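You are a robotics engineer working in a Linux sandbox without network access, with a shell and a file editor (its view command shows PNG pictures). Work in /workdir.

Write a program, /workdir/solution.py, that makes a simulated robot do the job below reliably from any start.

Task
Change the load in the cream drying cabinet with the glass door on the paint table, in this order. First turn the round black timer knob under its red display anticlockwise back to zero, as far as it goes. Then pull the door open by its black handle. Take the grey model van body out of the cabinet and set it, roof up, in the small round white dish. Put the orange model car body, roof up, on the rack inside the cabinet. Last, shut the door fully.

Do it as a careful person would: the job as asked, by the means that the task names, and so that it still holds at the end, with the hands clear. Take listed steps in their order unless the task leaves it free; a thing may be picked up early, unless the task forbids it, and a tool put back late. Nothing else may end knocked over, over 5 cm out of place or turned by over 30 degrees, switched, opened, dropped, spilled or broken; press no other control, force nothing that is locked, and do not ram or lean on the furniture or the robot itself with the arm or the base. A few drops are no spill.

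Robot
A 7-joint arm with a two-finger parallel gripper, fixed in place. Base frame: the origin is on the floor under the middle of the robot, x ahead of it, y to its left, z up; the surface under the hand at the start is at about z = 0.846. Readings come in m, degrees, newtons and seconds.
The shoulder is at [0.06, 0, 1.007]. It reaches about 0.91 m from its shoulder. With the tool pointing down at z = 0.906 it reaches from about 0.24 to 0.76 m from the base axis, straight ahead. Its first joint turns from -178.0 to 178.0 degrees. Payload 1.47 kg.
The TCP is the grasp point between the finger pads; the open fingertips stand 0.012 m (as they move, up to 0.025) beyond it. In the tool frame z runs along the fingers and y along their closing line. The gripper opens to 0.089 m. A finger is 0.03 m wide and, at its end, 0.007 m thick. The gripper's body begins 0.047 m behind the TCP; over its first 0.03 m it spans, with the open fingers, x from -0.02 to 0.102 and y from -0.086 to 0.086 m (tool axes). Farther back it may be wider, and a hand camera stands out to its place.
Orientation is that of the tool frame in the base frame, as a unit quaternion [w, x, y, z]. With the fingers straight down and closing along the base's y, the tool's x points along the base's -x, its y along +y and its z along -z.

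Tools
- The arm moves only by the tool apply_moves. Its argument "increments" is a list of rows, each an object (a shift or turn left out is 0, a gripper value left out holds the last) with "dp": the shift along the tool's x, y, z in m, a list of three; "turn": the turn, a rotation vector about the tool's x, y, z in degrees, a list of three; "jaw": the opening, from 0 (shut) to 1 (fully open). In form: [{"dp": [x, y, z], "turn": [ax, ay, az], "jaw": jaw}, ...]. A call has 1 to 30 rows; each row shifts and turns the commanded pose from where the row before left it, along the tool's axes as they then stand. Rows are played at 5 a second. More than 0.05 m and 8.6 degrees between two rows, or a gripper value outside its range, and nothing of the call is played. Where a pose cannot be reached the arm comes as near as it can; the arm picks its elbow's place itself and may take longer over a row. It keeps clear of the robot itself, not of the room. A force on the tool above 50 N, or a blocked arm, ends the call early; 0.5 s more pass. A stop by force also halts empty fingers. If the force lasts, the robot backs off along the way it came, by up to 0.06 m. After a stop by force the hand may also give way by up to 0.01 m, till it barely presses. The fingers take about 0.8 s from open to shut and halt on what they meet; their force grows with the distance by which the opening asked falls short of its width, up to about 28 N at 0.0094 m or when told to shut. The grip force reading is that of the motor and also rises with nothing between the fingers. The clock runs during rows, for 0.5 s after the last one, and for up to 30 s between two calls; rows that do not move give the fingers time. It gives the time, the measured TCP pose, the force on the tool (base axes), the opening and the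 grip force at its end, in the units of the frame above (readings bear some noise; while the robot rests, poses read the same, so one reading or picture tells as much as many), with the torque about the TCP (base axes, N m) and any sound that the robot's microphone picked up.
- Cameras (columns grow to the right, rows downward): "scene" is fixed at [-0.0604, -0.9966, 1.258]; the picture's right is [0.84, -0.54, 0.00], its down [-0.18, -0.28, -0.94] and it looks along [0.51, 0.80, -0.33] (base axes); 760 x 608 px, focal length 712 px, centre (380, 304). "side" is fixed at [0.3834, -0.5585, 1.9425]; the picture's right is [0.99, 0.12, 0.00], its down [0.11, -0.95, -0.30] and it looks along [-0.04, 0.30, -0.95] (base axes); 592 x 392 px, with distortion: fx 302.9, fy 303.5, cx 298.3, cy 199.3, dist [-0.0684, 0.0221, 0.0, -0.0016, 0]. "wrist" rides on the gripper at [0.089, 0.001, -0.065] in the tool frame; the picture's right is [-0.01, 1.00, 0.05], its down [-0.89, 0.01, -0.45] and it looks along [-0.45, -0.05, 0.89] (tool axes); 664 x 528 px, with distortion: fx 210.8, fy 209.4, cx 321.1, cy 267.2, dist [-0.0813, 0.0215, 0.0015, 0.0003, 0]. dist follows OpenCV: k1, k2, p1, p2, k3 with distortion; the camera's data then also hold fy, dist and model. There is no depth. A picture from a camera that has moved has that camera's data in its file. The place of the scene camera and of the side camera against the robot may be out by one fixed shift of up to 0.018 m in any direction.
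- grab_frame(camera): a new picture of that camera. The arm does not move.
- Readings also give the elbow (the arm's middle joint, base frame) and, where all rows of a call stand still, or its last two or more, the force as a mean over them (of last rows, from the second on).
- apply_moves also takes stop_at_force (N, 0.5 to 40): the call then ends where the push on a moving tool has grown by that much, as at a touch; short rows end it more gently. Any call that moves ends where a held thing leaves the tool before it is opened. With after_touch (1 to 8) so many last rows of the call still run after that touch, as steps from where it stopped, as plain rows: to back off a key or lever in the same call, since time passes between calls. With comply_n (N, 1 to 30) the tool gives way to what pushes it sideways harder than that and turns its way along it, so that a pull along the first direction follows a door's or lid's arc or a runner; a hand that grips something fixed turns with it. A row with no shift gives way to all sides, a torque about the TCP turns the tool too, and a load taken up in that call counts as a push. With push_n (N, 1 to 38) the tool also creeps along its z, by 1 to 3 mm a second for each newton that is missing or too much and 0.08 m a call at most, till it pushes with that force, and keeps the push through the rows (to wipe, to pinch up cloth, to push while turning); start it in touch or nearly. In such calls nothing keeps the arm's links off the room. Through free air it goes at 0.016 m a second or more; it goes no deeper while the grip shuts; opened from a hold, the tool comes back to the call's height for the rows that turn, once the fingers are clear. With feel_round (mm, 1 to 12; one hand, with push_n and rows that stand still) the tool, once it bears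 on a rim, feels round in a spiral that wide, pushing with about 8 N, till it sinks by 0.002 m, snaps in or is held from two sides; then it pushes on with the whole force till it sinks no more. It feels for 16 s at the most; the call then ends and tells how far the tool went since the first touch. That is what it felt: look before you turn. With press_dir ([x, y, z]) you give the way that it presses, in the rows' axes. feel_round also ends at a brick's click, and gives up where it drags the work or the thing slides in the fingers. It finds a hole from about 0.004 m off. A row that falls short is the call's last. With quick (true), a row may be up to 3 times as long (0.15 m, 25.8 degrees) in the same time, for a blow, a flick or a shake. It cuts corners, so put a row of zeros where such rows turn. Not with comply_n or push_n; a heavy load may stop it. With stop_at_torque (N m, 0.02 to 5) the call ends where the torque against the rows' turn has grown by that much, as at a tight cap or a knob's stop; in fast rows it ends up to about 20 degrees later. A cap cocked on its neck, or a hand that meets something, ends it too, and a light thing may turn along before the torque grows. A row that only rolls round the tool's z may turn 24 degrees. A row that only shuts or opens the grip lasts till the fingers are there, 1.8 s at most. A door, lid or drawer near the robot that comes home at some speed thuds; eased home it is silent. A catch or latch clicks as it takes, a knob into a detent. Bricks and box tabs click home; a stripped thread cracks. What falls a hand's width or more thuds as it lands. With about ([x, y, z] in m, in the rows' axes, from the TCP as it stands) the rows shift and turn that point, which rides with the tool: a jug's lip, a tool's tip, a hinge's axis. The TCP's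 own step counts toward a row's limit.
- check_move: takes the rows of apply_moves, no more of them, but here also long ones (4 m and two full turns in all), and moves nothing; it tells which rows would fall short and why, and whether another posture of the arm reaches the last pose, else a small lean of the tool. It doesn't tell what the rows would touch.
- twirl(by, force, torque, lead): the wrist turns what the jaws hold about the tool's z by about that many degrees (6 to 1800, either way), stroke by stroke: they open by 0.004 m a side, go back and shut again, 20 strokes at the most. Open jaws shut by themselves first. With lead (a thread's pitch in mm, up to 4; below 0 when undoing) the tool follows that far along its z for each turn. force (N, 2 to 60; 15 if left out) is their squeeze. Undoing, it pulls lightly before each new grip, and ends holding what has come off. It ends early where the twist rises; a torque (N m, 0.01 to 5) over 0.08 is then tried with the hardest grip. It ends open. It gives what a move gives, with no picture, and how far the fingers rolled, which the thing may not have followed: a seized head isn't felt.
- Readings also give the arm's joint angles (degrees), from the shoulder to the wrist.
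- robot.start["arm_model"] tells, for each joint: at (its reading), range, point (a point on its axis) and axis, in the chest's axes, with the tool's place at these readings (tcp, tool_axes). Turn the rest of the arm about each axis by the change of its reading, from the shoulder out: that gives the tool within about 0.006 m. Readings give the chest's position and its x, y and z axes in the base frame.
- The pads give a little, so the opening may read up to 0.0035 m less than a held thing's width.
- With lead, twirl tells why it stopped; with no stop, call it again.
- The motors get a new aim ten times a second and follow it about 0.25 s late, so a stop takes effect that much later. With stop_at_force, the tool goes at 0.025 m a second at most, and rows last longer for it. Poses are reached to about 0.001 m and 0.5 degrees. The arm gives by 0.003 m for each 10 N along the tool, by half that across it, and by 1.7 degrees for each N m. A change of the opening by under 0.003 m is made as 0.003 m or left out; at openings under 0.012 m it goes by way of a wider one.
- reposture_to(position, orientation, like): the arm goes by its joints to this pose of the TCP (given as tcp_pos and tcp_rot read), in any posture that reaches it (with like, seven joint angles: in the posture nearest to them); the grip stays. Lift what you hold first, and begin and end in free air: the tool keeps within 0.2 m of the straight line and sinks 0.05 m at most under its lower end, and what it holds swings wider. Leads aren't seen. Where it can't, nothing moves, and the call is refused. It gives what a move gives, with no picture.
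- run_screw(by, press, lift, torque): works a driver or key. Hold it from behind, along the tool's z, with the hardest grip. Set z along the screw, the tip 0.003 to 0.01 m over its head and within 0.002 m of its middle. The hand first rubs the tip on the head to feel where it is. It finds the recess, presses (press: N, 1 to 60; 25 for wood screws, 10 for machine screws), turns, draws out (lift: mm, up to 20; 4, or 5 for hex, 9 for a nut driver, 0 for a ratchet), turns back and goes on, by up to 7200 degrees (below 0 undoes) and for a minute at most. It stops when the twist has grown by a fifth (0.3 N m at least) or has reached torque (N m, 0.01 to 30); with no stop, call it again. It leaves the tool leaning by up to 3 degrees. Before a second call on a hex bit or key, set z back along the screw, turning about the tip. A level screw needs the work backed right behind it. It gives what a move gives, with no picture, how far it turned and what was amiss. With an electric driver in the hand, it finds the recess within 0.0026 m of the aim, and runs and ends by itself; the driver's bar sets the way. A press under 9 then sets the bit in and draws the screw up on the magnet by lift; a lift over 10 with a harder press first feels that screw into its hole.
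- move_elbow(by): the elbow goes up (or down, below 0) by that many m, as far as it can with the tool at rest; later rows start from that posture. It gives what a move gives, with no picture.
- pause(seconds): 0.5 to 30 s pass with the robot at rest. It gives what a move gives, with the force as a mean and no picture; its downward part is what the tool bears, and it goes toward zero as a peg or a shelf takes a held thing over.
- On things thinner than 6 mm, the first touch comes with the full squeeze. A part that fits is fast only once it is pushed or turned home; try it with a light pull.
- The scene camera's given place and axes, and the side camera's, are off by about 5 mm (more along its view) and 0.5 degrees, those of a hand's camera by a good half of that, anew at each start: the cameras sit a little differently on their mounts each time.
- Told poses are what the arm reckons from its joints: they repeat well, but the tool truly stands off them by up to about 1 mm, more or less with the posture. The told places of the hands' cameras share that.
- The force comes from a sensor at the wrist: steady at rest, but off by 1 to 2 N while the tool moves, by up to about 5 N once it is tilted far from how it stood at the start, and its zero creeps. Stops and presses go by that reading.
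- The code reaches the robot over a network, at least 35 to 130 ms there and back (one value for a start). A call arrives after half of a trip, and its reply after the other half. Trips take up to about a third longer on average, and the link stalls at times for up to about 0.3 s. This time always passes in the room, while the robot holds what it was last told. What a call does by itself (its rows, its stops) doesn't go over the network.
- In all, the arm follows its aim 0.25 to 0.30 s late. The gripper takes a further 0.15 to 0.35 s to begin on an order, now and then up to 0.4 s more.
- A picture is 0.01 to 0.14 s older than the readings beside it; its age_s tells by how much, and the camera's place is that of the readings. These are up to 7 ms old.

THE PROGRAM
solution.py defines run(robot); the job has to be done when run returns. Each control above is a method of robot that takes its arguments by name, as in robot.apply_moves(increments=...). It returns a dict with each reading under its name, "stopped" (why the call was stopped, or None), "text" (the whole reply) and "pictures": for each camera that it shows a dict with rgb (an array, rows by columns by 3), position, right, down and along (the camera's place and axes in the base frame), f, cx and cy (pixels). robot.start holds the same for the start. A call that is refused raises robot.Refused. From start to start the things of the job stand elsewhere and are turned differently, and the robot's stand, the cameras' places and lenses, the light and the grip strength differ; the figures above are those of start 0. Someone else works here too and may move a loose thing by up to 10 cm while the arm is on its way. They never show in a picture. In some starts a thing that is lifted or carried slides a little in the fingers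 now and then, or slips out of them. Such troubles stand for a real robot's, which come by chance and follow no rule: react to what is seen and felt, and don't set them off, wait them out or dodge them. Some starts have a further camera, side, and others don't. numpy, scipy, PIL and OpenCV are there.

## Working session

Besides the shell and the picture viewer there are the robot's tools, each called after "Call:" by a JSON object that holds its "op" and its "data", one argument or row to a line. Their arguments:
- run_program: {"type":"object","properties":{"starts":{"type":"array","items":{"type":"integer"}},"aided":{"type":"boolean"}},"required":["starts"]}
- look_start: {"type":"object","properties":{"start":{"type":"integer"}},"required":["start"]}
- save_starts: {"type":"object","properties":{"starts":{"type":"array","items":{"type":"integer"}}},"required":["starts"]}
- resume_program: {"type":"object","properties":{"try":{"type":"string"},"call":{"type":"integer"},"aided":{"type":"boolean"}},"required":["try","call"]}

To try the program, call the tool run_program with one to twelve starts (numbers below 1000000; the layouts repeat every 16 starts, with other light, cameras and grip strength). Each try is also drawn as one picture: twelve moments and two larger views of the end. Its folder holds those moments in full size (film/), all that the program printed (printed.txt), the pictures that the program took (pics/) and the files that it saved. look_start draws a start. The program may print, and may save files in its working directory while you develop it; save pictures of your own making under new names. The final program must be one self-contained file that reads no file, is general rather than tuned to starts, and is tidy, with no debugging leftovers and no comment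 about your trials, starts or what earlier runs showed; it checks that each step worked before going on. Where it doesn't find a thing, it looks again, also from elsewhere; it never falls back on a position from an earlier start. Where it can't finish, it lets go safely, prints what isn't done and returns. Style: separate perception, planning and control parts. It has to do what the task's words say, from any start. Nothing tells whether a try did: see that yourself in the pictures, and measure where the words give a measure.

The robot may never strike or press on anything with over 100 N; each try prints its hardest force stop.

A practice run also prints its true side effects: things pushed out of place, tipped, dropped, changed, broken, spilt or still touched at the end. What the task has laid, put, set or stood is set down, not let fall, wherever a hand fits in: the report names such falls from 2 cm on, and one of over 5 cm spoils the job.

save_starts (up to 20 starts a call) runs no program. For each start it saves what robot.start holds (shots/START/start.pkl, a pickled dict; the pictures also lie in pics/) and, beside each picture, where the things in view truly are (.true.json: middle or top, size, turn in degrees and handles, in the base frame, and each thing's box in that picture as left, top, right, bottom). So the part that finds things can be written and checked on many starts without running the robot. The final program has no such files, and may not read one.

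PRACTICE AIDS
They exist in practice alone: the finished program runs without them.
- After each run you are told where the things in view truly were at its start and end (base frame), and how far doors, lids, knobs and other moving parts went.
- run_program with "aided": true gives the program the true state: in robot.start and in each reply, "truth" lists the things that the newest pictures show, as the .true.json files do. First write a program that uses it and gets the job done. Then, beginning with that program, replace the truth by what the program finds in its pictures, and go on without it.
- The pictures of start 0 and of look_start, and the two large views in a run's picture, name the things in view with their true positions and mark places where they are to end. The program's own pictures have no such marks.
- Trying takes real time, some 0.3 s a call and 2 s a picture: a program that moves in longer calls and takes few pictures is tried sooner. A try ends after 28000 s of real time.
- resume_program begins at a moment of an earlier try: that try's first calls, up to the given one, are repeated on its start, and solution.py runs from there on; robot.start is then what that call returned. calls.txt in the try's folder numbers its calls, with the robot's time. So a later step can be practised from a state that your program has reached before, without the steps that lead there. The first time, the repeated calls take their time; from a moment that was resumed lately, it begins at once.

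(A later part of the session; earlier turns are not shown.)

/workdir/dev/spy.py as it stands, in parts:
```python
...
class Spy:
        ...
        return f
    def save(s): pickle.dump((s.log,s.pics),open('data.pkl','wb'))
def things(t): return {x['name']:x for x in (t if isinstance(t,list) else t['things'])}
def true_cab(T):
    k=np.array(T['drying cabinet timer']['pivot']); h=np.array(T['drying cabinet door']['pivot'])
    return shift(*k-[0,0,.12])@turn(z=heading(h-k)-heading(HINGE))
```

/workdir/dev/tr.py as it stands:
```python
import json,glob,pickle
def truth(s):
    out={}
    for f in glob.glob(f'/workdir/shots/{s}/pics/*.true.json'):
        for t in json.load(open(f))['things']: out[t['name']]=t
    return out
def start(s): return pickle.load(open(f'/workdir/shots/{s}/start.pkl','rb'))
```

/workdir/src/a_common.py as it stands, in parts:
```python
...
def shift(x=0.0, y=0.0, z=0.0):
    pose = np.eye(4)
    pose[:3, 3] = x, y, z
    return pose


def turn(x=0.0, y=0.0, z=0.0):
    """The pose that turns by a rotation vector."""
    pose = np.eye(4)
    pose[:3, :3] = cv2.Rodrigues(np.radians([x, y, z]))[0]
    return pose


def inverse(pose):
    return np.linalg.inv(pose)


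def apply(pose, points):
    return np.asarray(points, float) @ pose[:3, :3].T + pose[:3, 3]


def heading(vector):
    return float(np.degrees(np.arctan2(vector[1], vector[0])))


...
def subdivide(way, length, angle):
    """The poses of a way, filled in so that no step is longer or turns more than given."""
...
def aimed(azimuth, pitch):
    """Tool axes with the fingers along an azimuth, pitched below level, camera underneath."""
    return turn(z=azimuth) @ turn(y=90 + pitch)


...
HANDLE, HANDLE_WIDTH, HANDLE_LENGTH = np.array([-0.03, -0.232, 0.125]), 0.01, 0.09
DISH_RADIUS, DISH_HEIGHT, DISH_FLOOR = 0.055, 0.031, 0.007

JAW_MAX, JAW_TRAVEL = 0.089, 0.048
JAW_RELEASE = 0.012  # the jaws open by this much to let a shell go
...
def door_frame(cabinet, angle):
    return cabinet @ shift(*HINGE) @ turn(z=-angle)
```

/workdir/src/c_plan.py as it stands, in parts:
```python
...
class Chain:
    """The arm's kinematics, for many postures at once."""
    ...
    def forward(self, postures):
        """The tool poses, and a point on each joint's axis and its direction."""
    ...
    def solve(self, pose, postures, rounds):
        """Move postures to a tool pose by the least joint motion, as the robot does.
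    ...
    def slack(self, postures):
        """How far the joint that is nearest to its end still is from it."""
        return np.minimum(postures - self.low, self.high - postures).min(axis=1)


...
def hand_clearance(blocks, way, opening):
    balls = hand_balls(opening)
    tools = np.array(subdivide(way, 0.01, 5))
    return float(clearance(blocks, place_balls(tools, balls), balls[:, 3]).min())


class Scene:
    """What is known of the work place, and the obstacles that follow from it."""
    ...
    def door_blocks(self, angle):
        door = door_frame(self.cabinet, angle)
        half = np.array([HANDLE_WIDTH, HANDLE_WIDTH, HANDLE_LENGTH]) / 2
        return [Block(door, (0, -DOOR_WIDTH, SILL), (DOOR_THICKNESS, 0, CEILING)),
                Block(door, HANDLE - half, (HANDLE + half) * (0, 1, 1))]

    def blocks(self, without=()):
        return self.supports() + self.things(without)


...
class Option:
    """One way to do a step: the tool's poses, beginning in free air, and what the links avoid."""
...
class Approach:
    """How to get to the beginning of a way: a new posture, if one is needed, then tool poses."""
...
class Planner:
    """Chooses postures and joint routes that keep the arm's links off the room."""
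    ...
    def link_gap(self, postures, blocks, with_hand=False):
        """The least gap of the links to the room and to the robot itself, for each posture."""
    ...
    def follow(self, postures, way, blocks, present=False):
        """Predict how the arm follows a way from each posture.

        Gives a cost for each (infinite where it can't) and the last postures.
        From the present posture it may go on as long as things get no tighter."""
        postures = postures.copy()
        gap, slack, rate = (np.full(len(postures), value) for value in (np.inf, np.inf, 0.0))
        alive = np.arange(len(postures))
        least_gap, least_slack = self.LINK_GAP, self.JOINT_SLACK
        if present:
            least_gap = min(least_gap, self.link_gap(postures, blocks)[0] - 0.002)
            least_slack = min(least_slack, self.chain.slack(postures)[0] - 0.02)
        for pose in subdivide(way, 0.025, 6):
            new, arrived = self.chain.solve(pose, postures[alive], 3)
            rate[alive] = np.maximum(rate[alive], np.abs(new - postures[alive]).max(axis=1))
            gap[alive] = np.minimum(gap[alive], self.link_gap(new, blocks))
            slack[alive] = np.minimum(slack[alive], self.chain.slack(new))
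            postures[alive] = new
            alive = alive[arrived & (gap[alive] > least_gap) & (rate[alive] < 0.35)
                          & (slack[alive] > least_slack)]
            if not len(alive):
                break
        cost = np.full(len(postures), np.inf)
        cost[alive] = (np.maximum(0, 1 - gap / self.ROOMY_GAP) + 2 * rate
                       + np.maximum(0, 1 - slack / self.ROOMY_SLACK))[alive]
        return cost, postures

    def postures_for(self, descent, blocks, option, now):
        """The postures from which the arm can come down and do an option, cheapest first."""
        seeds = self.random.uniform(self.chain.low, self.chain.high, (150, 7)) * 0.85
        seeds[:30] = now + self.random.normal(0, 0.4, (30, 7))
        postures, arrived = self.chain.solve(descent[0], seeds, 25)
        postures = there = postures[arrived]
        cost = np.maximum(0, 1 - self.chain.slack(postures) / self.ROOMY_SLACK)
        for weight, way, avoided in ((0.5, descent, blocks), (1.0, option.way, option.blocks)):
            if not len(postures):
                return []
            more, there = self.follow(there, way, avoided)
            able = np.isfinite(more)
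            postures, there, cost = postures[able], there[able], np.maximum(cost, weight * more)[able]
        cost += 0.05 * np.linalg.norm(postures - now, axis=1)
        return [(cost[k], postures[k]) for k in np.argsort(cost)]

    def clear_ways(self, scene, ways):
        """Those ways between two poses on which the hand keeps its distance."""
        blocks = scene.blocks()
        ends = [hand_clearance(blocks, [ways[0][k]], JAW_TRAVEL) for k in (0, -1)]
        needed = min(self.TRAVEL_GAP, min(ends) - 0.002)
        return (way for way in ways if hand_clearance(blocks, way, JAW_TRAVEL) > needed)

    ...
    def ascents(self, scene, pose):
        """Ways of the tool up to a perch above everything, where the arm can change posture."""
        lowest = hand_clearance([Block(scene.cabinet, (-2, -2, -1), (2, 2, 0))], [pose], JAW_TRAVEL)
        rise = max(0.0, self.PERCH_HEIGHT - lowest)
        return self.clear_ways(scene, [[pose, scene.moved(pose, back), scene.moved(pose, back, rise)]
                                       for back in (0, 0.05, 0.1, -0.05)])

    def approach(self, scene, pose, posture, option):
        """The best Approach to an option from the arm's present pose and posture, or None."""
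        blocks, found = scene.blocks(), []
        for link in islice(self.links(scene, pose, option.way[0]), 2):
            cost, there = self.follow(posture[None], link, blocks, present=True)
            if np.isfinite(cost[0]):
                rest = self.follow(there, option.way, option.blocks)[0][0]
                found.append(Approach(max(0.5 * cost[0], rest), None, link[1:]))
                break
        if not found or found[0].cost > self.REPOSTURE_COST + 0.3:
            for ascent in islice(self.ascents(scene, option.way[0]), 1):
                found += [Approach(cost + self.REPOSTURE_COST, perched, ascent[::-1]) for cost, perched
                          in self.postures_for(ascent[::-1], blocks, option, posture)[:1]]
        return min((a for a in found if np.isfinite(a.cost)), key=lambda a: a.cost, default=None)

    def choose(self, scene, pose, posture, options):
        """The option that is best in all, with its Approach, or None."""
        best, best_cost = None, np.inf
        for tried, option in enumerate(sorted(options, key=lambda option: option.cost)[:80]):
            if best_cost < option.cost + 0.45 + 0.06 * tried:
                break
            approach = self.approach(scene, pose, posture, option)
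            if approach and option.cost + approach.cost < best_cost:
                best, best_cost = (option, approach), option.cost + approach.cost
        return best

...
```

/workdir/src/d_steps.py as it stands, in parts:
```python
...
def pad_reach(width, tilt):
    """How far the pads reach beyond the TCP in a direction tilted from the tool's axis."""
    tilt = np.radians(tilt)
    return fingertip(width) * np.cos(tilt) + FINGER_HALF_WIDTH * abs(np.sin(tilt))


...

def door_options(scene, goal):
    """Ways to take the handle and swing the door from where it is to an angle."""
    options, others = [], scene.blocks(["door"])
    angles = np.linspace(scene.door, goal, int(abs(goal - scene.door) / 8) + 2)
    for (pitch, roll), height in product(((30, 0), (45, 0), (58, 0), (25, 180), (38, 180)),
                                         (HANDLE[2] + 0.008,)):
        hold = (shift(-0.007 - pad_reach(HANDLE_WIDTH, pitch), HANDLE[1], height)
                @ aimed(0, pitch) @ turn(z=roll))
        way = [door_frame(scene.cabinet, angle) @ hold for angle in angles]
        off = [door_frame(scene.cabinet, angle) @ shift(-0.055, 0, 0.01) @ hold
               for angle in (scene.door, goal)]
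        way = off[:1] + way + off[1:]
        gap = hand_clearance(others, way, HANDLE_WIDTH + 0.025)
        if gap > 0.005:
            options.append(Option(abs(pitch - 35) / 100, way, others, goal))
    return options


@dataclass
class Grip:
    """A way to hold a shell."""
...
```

```bash
cd /workdir && cat > dev/t3.py <<'EOF'
import sys,time
for f in ['src/a_common.py','src/c_plan.py','src/d_steps.py','dev/spy.py']: exec(open('/workdir/'+f).read())
import tr
for s in range(20):
    st=tr.start(s); T=tr.truth(s); cab=true_cab(T); sc=Scene(cab); P=Planner(Chain(st))
    now=np.radians(st['joint angles']); out=[]
    for a in (78,84,88,92,96):
        sc.door=a; n=[]
        for goal in (0,45):
            o=door_options(sc,goal)
            n.append(''.join('1' if P.approach(sc,P.chain.forward(now[None])[0][0],now,x) else '0' for x in o))
        out.append(f"{a}:{n[0]}/{n[1]}")
    print(s,apply(inverse(cab),[0,0,0]).round(2)[:2],round(heading(cab[:,0])),*out)
EOF
cd dev && OMP_NUM_THREADS=1 timeout 550 python3 t3.py
```

```text
0 [-0.59  0.37] 6 78:01000/01001 84:00000/00000 88:00000/00000 92:00000/00000 96:00000/00000
1 [-0.66  0.08] 4 78:11111/11111 84:01111/11111 88:00100/00100 92:00000/00000 96:00000/00000
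2 [-0.65  0.09] -44 78:00001/11111 84:01001/11111 88:01001/11111 92:00000/00111 96:00000/00000
3 [-0.63  0.29] 42 78:00100/00100 84:00100/00100 88:00100/00100 92:00100/00100 96:00100/00100
4 [-0.65  0.1 ] -6 78:01101/11111 84:01101/11111 88:01101/01111 92:00100/00100 96:00000/00000
5 [-0.7   0.09] -48 78:11111/11111 84:10111/11111 88:01111/01111 92:00000/00100 96:00000/00000
6 [-0.67  0.13] -43 78:00111/11111 84:01101/11111 88:10001/11111 92:00001/11111 96:01101/01111
7 [-0.67  0.17] -2 78:11101/11101 84:11101/11101 88:11101/11101 92:11101/11101 96:01101/01101
8 [-0.62  0.07] 47 78:11111/11111 84:00100/00100 88:00000/00100 92:00000/00000 96:00000/00000
9 [-0.67  0.14] 0 78:11101/11111 84:11101/11111 88:11101/11111 92:11101/11111 96:11100/11100
10 [-0.64  0.16] 6 78:01100/01100 84:01100/01101 88:01100/01101 92:01100/01101 96:01100/01100
11 [-0.67  0.12] 42 78:11111/11111 84:01101/01111 88:00100/00100 92:00000/00000 96:00000/00000
12 [-0.65  0.11] -4 78:01101/11111 84:01101/11111 88:01101/11111 92:00100/00110 96:00100/00100
13 [-0.66  0.15] -52 78:00001/01100 84:00001/01100 88:00001/01100 92:00001/01100 96:00001/01100
14 [-0.66  0.17] 43 78:11111/11111 84:11111/11111 88:11101/11111 92:00100/11100 96:00000/01100
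15 [-0.65  0.14] 47 78:11111/11111 84:11101/11111 88:00100/00111 92:00000/00100 96:00000/00000
16 [-0.59  0.37] 6 78:01000/01001 84:00000/00000 88:00000/00000 92:00000/00000 96:00000/00000
17 [-0.66  0.08] 4 78:11111/11111 84:11111/01111 88:00100/00100 92:00000/00000 96:00000/00000
18 [-0.65  0.09] -44 78:00001/11111 84:01001/11111 88:01001/11111 92:00001/01111 96:00000/00001
19 [-0.63  0.29] 42 78:00100/00100 84:00100/00100 88:00100/00100 92:00100/00100 96:00100/00100
```

```bash
cd /workdir && python3 - <<'EOF'
import re
s=open('src/d_steps.py').read()
old=s[s.index('def door_options'):s.index('@dataclass\nclass Grip')]
new='''def door_options(scene, goal):
    """Ways to take the handle and swing the door from where it is to an angle."""
    options, others = [], scene.blocks(["door"])
    angles = np.linspace(scene.door, goal, int(abs(goal - scene.door) / 8) + 2)
    for (pitch, roll), skew in product(((30, 0), (45, 0), (58, 0), (25, 180), (38, 180)),
                                       (0, 22, 45)):
        pointing = shift(*HANDLE + (0, 0, 0.008)) @ turn(z=skew)
        hold = pointing @ shift(0.02 - skew * 0.0002 - pad_reach(HANDLE_WIDTH, pitch))
        off = hold @ shift(-0.055, 0, 0.01)
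        way = [door_frame(scene.cabinet, angle) @ place @ aimed(0, pitch) @ turn(z=roll)
               for angle, place in [(scene.door, off), *product(angles, [hold]), (goal, off)]]
        if min(hand_clearance(scene.door_blocks(scene.door)[:1], way[:2], JAW_HANDLE) + 0.003,
               hand_clearance(others, way, JAW_HANDLE)) > 0.005:
            options.append(Option(abs(pitch - 35) / 100 + skew / 150, way, others, goal))
    return options


'''
s=s.replace(old,new)
open('src/d_steps.py','w').write(s)
s=open('src/a_common.py').read()
s=s.replace('JAW_MAX, JAW_TRAVEL = 0.089, 0.048','JAW_MAX, JAW_TRAVEL, JAW_HANDLE = 0.089, 0.048, 0.032').replace('0.055, 0.031, 0.007','0.055, 0.031, 0.004')
open('src/a_common.py','w').write(s)
s=open('src/f_job.py').read()
s=s.replace('HANDLE_WIDTH + 0.025','JAW_HANDLE')
open('src/f_job.py','w').write(s)
EOF
cd dev && sed -i 's/range(20)/range(16)/; s/(78,84,88,92,96)/(86,94)/' t3.py && OMP_NUM_THREADS=1 timeout 550 python3 t3.py
```

```text
0 [-0.59  0.37] 6 86:000010010000000/000000000000000 94:000000000000000/000000000000000
1 [-0.66  0.08] 4 86:000010110100000/000000110100000 94:000010010000000/000010010000000
2 [-0.65  0.09] -44 86:000100000000100/100100110100100 94:000000000000000/000000100000000
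3 [-0.63  0.29] 42 86:000000101000000/000000100000000 94:000000100000000/000000100000000
4 [-0.65  0.1 ] -6 86:000100110000100/100100110100100 94:000000010000000/000000110000000
5 [-0.7   0.09] -48 86:101100100100111/100100110100100 94:000000000000010/000000010000000
6 [-0.67  0.13] -43 86:000001100000100/100101110100100 94:000000000000100/100100100100100
7 [-0.67  0.17] -2 86:100101100000100/100100110000100 94:100100100000100/000100110000100
8 [-0.62  0.07] 47 86:000010110000000/000010110000000 94:000000010000000/000000010000000
9 [-0.67  0.14] 0 86:100100110000100/100100110100100 94:100100110000100/100100110000100
10 [-0.64  0.16] 6 86:000100100000000/000100100000100 94:000100100000000/000100100000100
11 [-0.67  0.12] 42 86:000110110000010/000110111000100 94:000010010000010/000010011000000
12 [-0.65  0.11] -4 86:000100110000100/100100110100100 94:000000110000000/000000110000000
13 [-0.66  0.15] -52 86:000000001000100/000101101000000 94:000000000000100/000100100000000
14 [-0.66  0.17] 43 86:100110110100100/100100110100100 94:000010010000000/000100111000000
15 [-0.65  0.14] 47 86:000110110000100/000100111100100 94:000010010000000/000000010000000
```

```bash
cd /workdir && cat > dev/t4.py <<'EOF'
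import sys,time
for f in ['src/a_common.py','src/c_plan.py','src/d_steps.py','dev/spy.py']: exec(open('/workdir/'+f).read())
import tr
for s in (0,2,5):
    st=tr.start(s); T=tr.truth(s); cab=true_cab(T); sc=Scene(cab); P=Planner(Chain(st)); sc.door=92
    print('start',s)
    for o in door_options(sc,45):
        seeds=P.random.uniform(P.chain.low,P.chain.high,(300,7))*.85
        q,ok=P.chain.solve(o.way[0],seeds,25); q=q[ok]
        if not len(q): print('none'); continue
        sl=P.chain.slack(q)>P.JOINT_SLACK; g=P.link_gap(q,o.blocks)>P.LINK_GAP; g2=P.link_gap(q,o.blocks[:1])>P.LINK_GAP
        c,_=P.follow(q,o.way,o.blocks); f=np.isfinite(c)
        asc=[int(np.isfinite(P.follow(q[f],a,sc.blocks())[0]).sum()) if f.any() else 0 for a in P.ascents(sc,o.way[0])]
        z=(inverse(cab)@o.way[0])[:3,2]
        print(f' az {heading(z):.0f} pitch {np.degrees(np.arcsin(-z[2])):.0f} camup {o.way[0][2,0]>0}',len(q),'slack',sl.sum(),'gap',g.sum(),'selfgap',g2.sum(),'both',(sl&g).sum(),'follow',f.sum(),'asc',asc)
EOF
cd dev && OMP_NUM_THREADS=1 timeout 550 python3 t4.py
```

```text
start 0
 az -92 pitch 30 camup False 106 slack 81 gap 81 selfgap 93 both 65 follow 0 asc [0, 0, 0, 0]
 az -70 pitch 30 camup False 122 slack 89 gap 62 selfgap 80 both 42 follow 0 asc [0, 0, 0]
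 az -47 pitch 30 camup False 30 slack 10 gap 14 selfgap 14 both 1 follow 0 asc [0, 0, 0]
 az -92 pitch 45 camup False 116 slack 93 gap 89 selfgap 90 both 68 follow 7 asc [0, 0, 0, 0]
 az -70 pitch 45 camup False 106 slack 84 gap 67 selfgap 67 both 58 follow 1 asc [0, 0, 0]
 az -47 pitch 45 camup False 62 slack 29 gap 42 selfgap 42 both 17 follow 0 asc [0, 0, 0]
 az -92 pitch 58 camup False 141 slack 121 gap 101 selfgap 102 both 88 follow 12 asc [0, 0, 0, 0]
 az -70 pitch 58 camup False 129 slack 102 gap 71 selfgap 71 both 53 follow 8 asc [0, 0, 0]
 az -47 pitch 58 camup False 78 slack 37 gap 60 selfgap 60 both 28 follow 12 asc [0, 0, 0]
 az -92 pitch 25 camup True 108 slack 64 gap 51 selfgap 94 both 35 follow 0 asc [0, 0, 0, 0]
 az -70 pitch 25 camup True 119 slack 67 gap 41 selfgap 64 both 22 follow 0 asc [0, 0, 0]
 az -47 pitch 25 camup True 39 slack 8 gap 24 selfgap 24 both 0 follow 0 asc [0, 0, 0]
 az -92 pitch 38 camup True 120 slack 77 gap 83 selfgap 100 both 58 follow 0 asc [0, 0, 0, 0]
 az -70 pitch 38 camup True 121 slack 81 gap 58 selfgap 58 both 37 follow 0 asc [0, 0, 0]
 az -47 pitch 38 camup True 37 slack 20 gap 24 selfgap 24 both 11 follow 0 asc [0, 0, 0]
start 2
 az -92 pitch 30 camup False 81 slack 76 gap 79 selfgap 80 both 75 follow 46 asc [0, 24, 21, 0]
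 az -70 pitch 30 camup False 94 slack 84 gap 94 selfgap 94 both 84 follow 0 asc [0, 0, 0]
 az -47 pitch 30 camup False 108 slack 80 gap 108 selfgap 108 both 80 follow 0 asc [0, 0, 0]
 az -92 pitch 45 camup False 92 slack 88 gap 91 selfgap 91 both 88 follow 73 asc [43, 60, 61, 0]
 az -70 pitch 45 camup False 102 slack 79 gap 102 selfgap 102 both 79 follow 0 asc [0, 0, 0]
 az -47 pitch 45 camup False 112 slack 84 gap 112 selfgap 112 both 84 follow 1 asc [0, 0, 0]
 az -92 pitch 58 camup False 122 slack 117 gap 121 selfgap 121 both 117 follow 92 asc [90, 90, 90, 0]
 az -70 pitch 58 camup False 121 slack 109 gap 121 selfgap 121 both 109 follow 9 asc [9, 9, 9]
 az -47 pitch 58 camup False 137 slack 108 gap 137 selfgap 137 both 108 follow 9 asc [0, 0, 0]
 az -92 pitch 25 camup True 74 slack 68 gap 49 selfgap 65 both 49 follow 26 asc [18, 18, 17, 0]
 az -70 pitch 25 camup True 84 slack 70 gap 84 selfgap 84 both 70 follow 0 asc [0, 0, 0]
 az -47 pitch 25 camup True 117 slack 91 gap 117 selfgap 117 both 91 follow 0 asc [0, 0, 0]
 az -92 pitch 38 camup True 80 slack 70 gap 69 selfgap 69 both 69 follow 46 asc [29, 42, 42, 0]
 az -70 pitch 38 camup True 93 slack 65 gap 93 selfgap 93 both 65 follow 0 asc [0, 0, 0]
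 az -47 pitch 38 camup True 107 slack 93 gap 107 selfgap 107 both 93 follow 0 asc [0, 0, 0]
start 5
 az -92 pitch 30 camup False 82 slack 77 gap 79 selfgap 82 both 77 follow 70 asc [0, 0, 42, 0]
 az -70 pitch 30 camup False 97 slack 86 gap 97 selfgap 97 both 86 follow 0 asc [0, 0, 0]
 az -47 pitch 30 camup False 110 slack 84 gap 110 selfgap 110 both 84 follow 0 asc [0, 0, 0]
 az -92 pitch 45 camup False 95 slack 90 gap 95 selfgap 95 both 90 follow 78 asc [0, 67, 67, 0]
 az -70 pitch 45 camup False 105 slack 83 gap 105 selfgap 105 both 83 follow 4 asc [4, 4, 0]
 az -47 pitch 45 camup False 113 slack 90 gap 113 selfgap 113 both 90 follow 6 asc [0, 0, 0]
 az -92 pitch 58 camup False 129 slack 119 gap 129 selfgap 129 both 119 follow 100 asc [40, 98, 96, 0]
 az -70 pitch 58 camup False 128 slack 115 gap 128 selfgap 128 both 115 follow 43 asc [43, 39, 39]
 az -47 pitch 58 camup False 137 slack 112 gap 137 selfgap 137 both 112 follow 5 asc [0, 0, 0]
 az -92 pitch 25 camup True 88 slack 73 gap 59 selfgap 81 both 58 follow 43 asc [0, 32, 31, 0]
 az -70 pitch 25 camup True 82 slack 71 gap 82 selfgap 82 both 71 follow 0 asc [0, 0, 0]
 az -47 pitch 25 camup True 123 slack 93 gap 123 selfgap 123 both 93 follow 0 asc [0, 0, 0]
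 az -92 pitch 38 camup True 85 slack 71 gap 85 selfgap 85 both 71 follow 54 asc [0, 48, 48, 0]
 az -70 pitch 38 camup True 81 slack 69 gap 81 selfgap 81 both 69 follow 0 asc [0, 0, 0]
 az -47 pitch 38 camup True 107 slack 90 gap 107 selfgap 107 both 90 follow 0 asc [0, 0, 0]
```

```bash
cd /workdir && python3 - <<'EOF'
s=open('src/d_steps.py').read()
old=s[s.index('    for (pitch, roll), skew in'):s.index('        off = hold @')]
new='''    for (pitch, roll), skew in product(((30, 0), (45, 0), (58, 0), (70, 0), (25, 180), (38, 180)),
                                       (0, -20, 20)):
        pointing = shift(*HANDLE + (0, 0, 0.0003 * pitch)) @ turn(z=skew)
        hold = pointing @ shift(0.02 - abs(skew) * 0.0002 - pad_reach(HANDLE_WIDTH, pitch))
'''
s=s.replace(old,new).replace('+ skew / 150','+ abs(skew) / 60')
open('src/d_steps.py','w').write(s)
s=open('src/c_plan.py').read()
old=s[s.index('    def postures_for'):s.index('    def clear_ways')]
new='''    def from_perch(self, scene, option, now):
        """The best Approach to an option that takes a new posture high above it, or None."""
        seeds = self.random.uniform(self.chain.low, self.chain.high, (150, 7)) * 0.85
        seeds[:30] = now + self.random.normal(0, 0.4, (30, 7))
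        postures, arrived = self.chain.solve(option.way[0], seeds, 25)
        postures = postures[arrived]
        postures = postures[np.isfinite(self.follow(postures, option.way, option.blocks)[0])]
        blocks, best = scene.blocks(), None
        for ascent in self.ascents(scene, option.way[0]) if len(postures) else []:
            up, perched = self.follow(postures, ascent, blocks)
            perched = perched[np.isfinite(up)]
            down, there = self.follow(perched, ascent[::-1], blocks)
            cost = np.max([0.5 * down, self.follow(there, option.way, option.blocks)[0],
                           1 - self.chain.slack(perched) / self.ROOMY_SLACK], axis=0)
            cost += self.REPOSTURE_COST + 0.05 * np.linalg.norm(perched - now, axis=1)
            if cost.min(initial=np.inf) < (best.cost - 0.05 if best else np.inf):
                best = Approach(cost.min(), perched[cost.argmin()], ascent[::-1])
            if best and best.cost < self.REPOSTURE_COST + 0.7:
                break
        return best

'''
s=s.replace(old,new)
old=s[s.index('            for ascent in islice(self.ascents'):s.index('    def choose')]
new='''            found.append(self.from_perch(scene, option, posture))
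        return min((a for a in found if a and np.isfinite(a.cost)), key=lambda a: a.cost,
                   default=None)

'''
s=s.replace(old,new)
s=s.replace('''        for pose in subdivide(way, 0.025, 6):
            new, arrived''','''        for pose in subdivide(way, 0.025, 6):
            if not len(alive):
                break
            new, arrived''').replace('''                          & (slack[alive] > least_slack)]
            if not len(alive):
                break
''','''                          & (slack[alive] > least_slack)]
''')
open('src/c_plan.py','w').write(s)
EOF
cd dev && time OMP_NUM_THREADS=1 timeout 570 python3 t3.py
```

```text
0 [-0.59  0.37] 6 86:000001010010000000/000000011111000000 94:000000010010000000/000000010111000000
1 [-0.66  0.08] 4 86:100101111111100100/100101111111100100 94:000001101101000000/000001101101000000
2 [-0.65  0.09] -44 86:010010010111010110/110110111111110110 94:000000000111000100/100100101111100100
3 [-0.63  0.29] 42 86:010010110110000010/010010110111010010 94:010010110110000010/010010110111010010
4 [-0.65  0.1 ] -6 86:000110111111010110/100110111111110110 94:000100101101000100/000100101101100100
5 [-0.7   0.09] -48 86:100010111111111111/100111111111110110 94:000100101101100101/100101101101100100
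6 [-0.67  0.13] -43 86:110010110110010110/110110111111110110 94:000000100110000100/100100101111100100
7 [-0.67  0.17] -2 86:110110110110010110/110110111111010110 94:000100100110000100/100100101111000100
8 [-0.62  0.07] 47 86:000001111111000000/000001111111000001 94:000000001101000000/000000001101000000
9 [-0.67  0.14] 0 86:110110111111010110/110110111111110110 94:100100101111000100/100100101111100100
10 [-0.64  0.16] 6 86:010110111111010010/010110111111010110 94:000100111111000000/000100111111000100
11 [-0.67  0.12] 42 86:100101111111100100/100101111111100100 94:000001101101000001/000001101101000000
12 [-0.65  0.11] -4 86:010110111111010110/110110111111110110 94:000100101111000100/100100101111100100
13 [-0.66  0.15] -52 86:010010010010010110/010110110111010010 94:000000010110000000/000100110111000000
14 [-0.66  0.17] 43 86:100111111111110110/100110111111110110 94:000101101111100000/000100101111100100
15 [-0.65  0.14] 47 86:000111111111000000/100111111111100100 94:000101101101000000/000101101101000000
real	4m2.336s
user	4m2.221s
sys	0m0.061s
```

```bash
cd /workdir && python3 - <<'EOF'
s=open('dev/spy.py').read()
s=s.replace("def save(s): pickle.dump((s.log,s.pics),open('data.pkl','wb'))","def save(s): pickle.dump((s.log,s.pics),open('data.pkl','wb')); pickle.dump(s.start,open('start.pkl','wb'))")
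open('dev/spy.py','w').write(s)
EOF
cat src/{a,c,d,e,f}_*.py dev/spy.py dev/truth_eyes.py > solution.py; python3 -c "import solution"; df -h /workdir | tail -1; du -sh runs
```

```text
/dev/vda        252G  1.9G   80G   3% /
422M	runs
```

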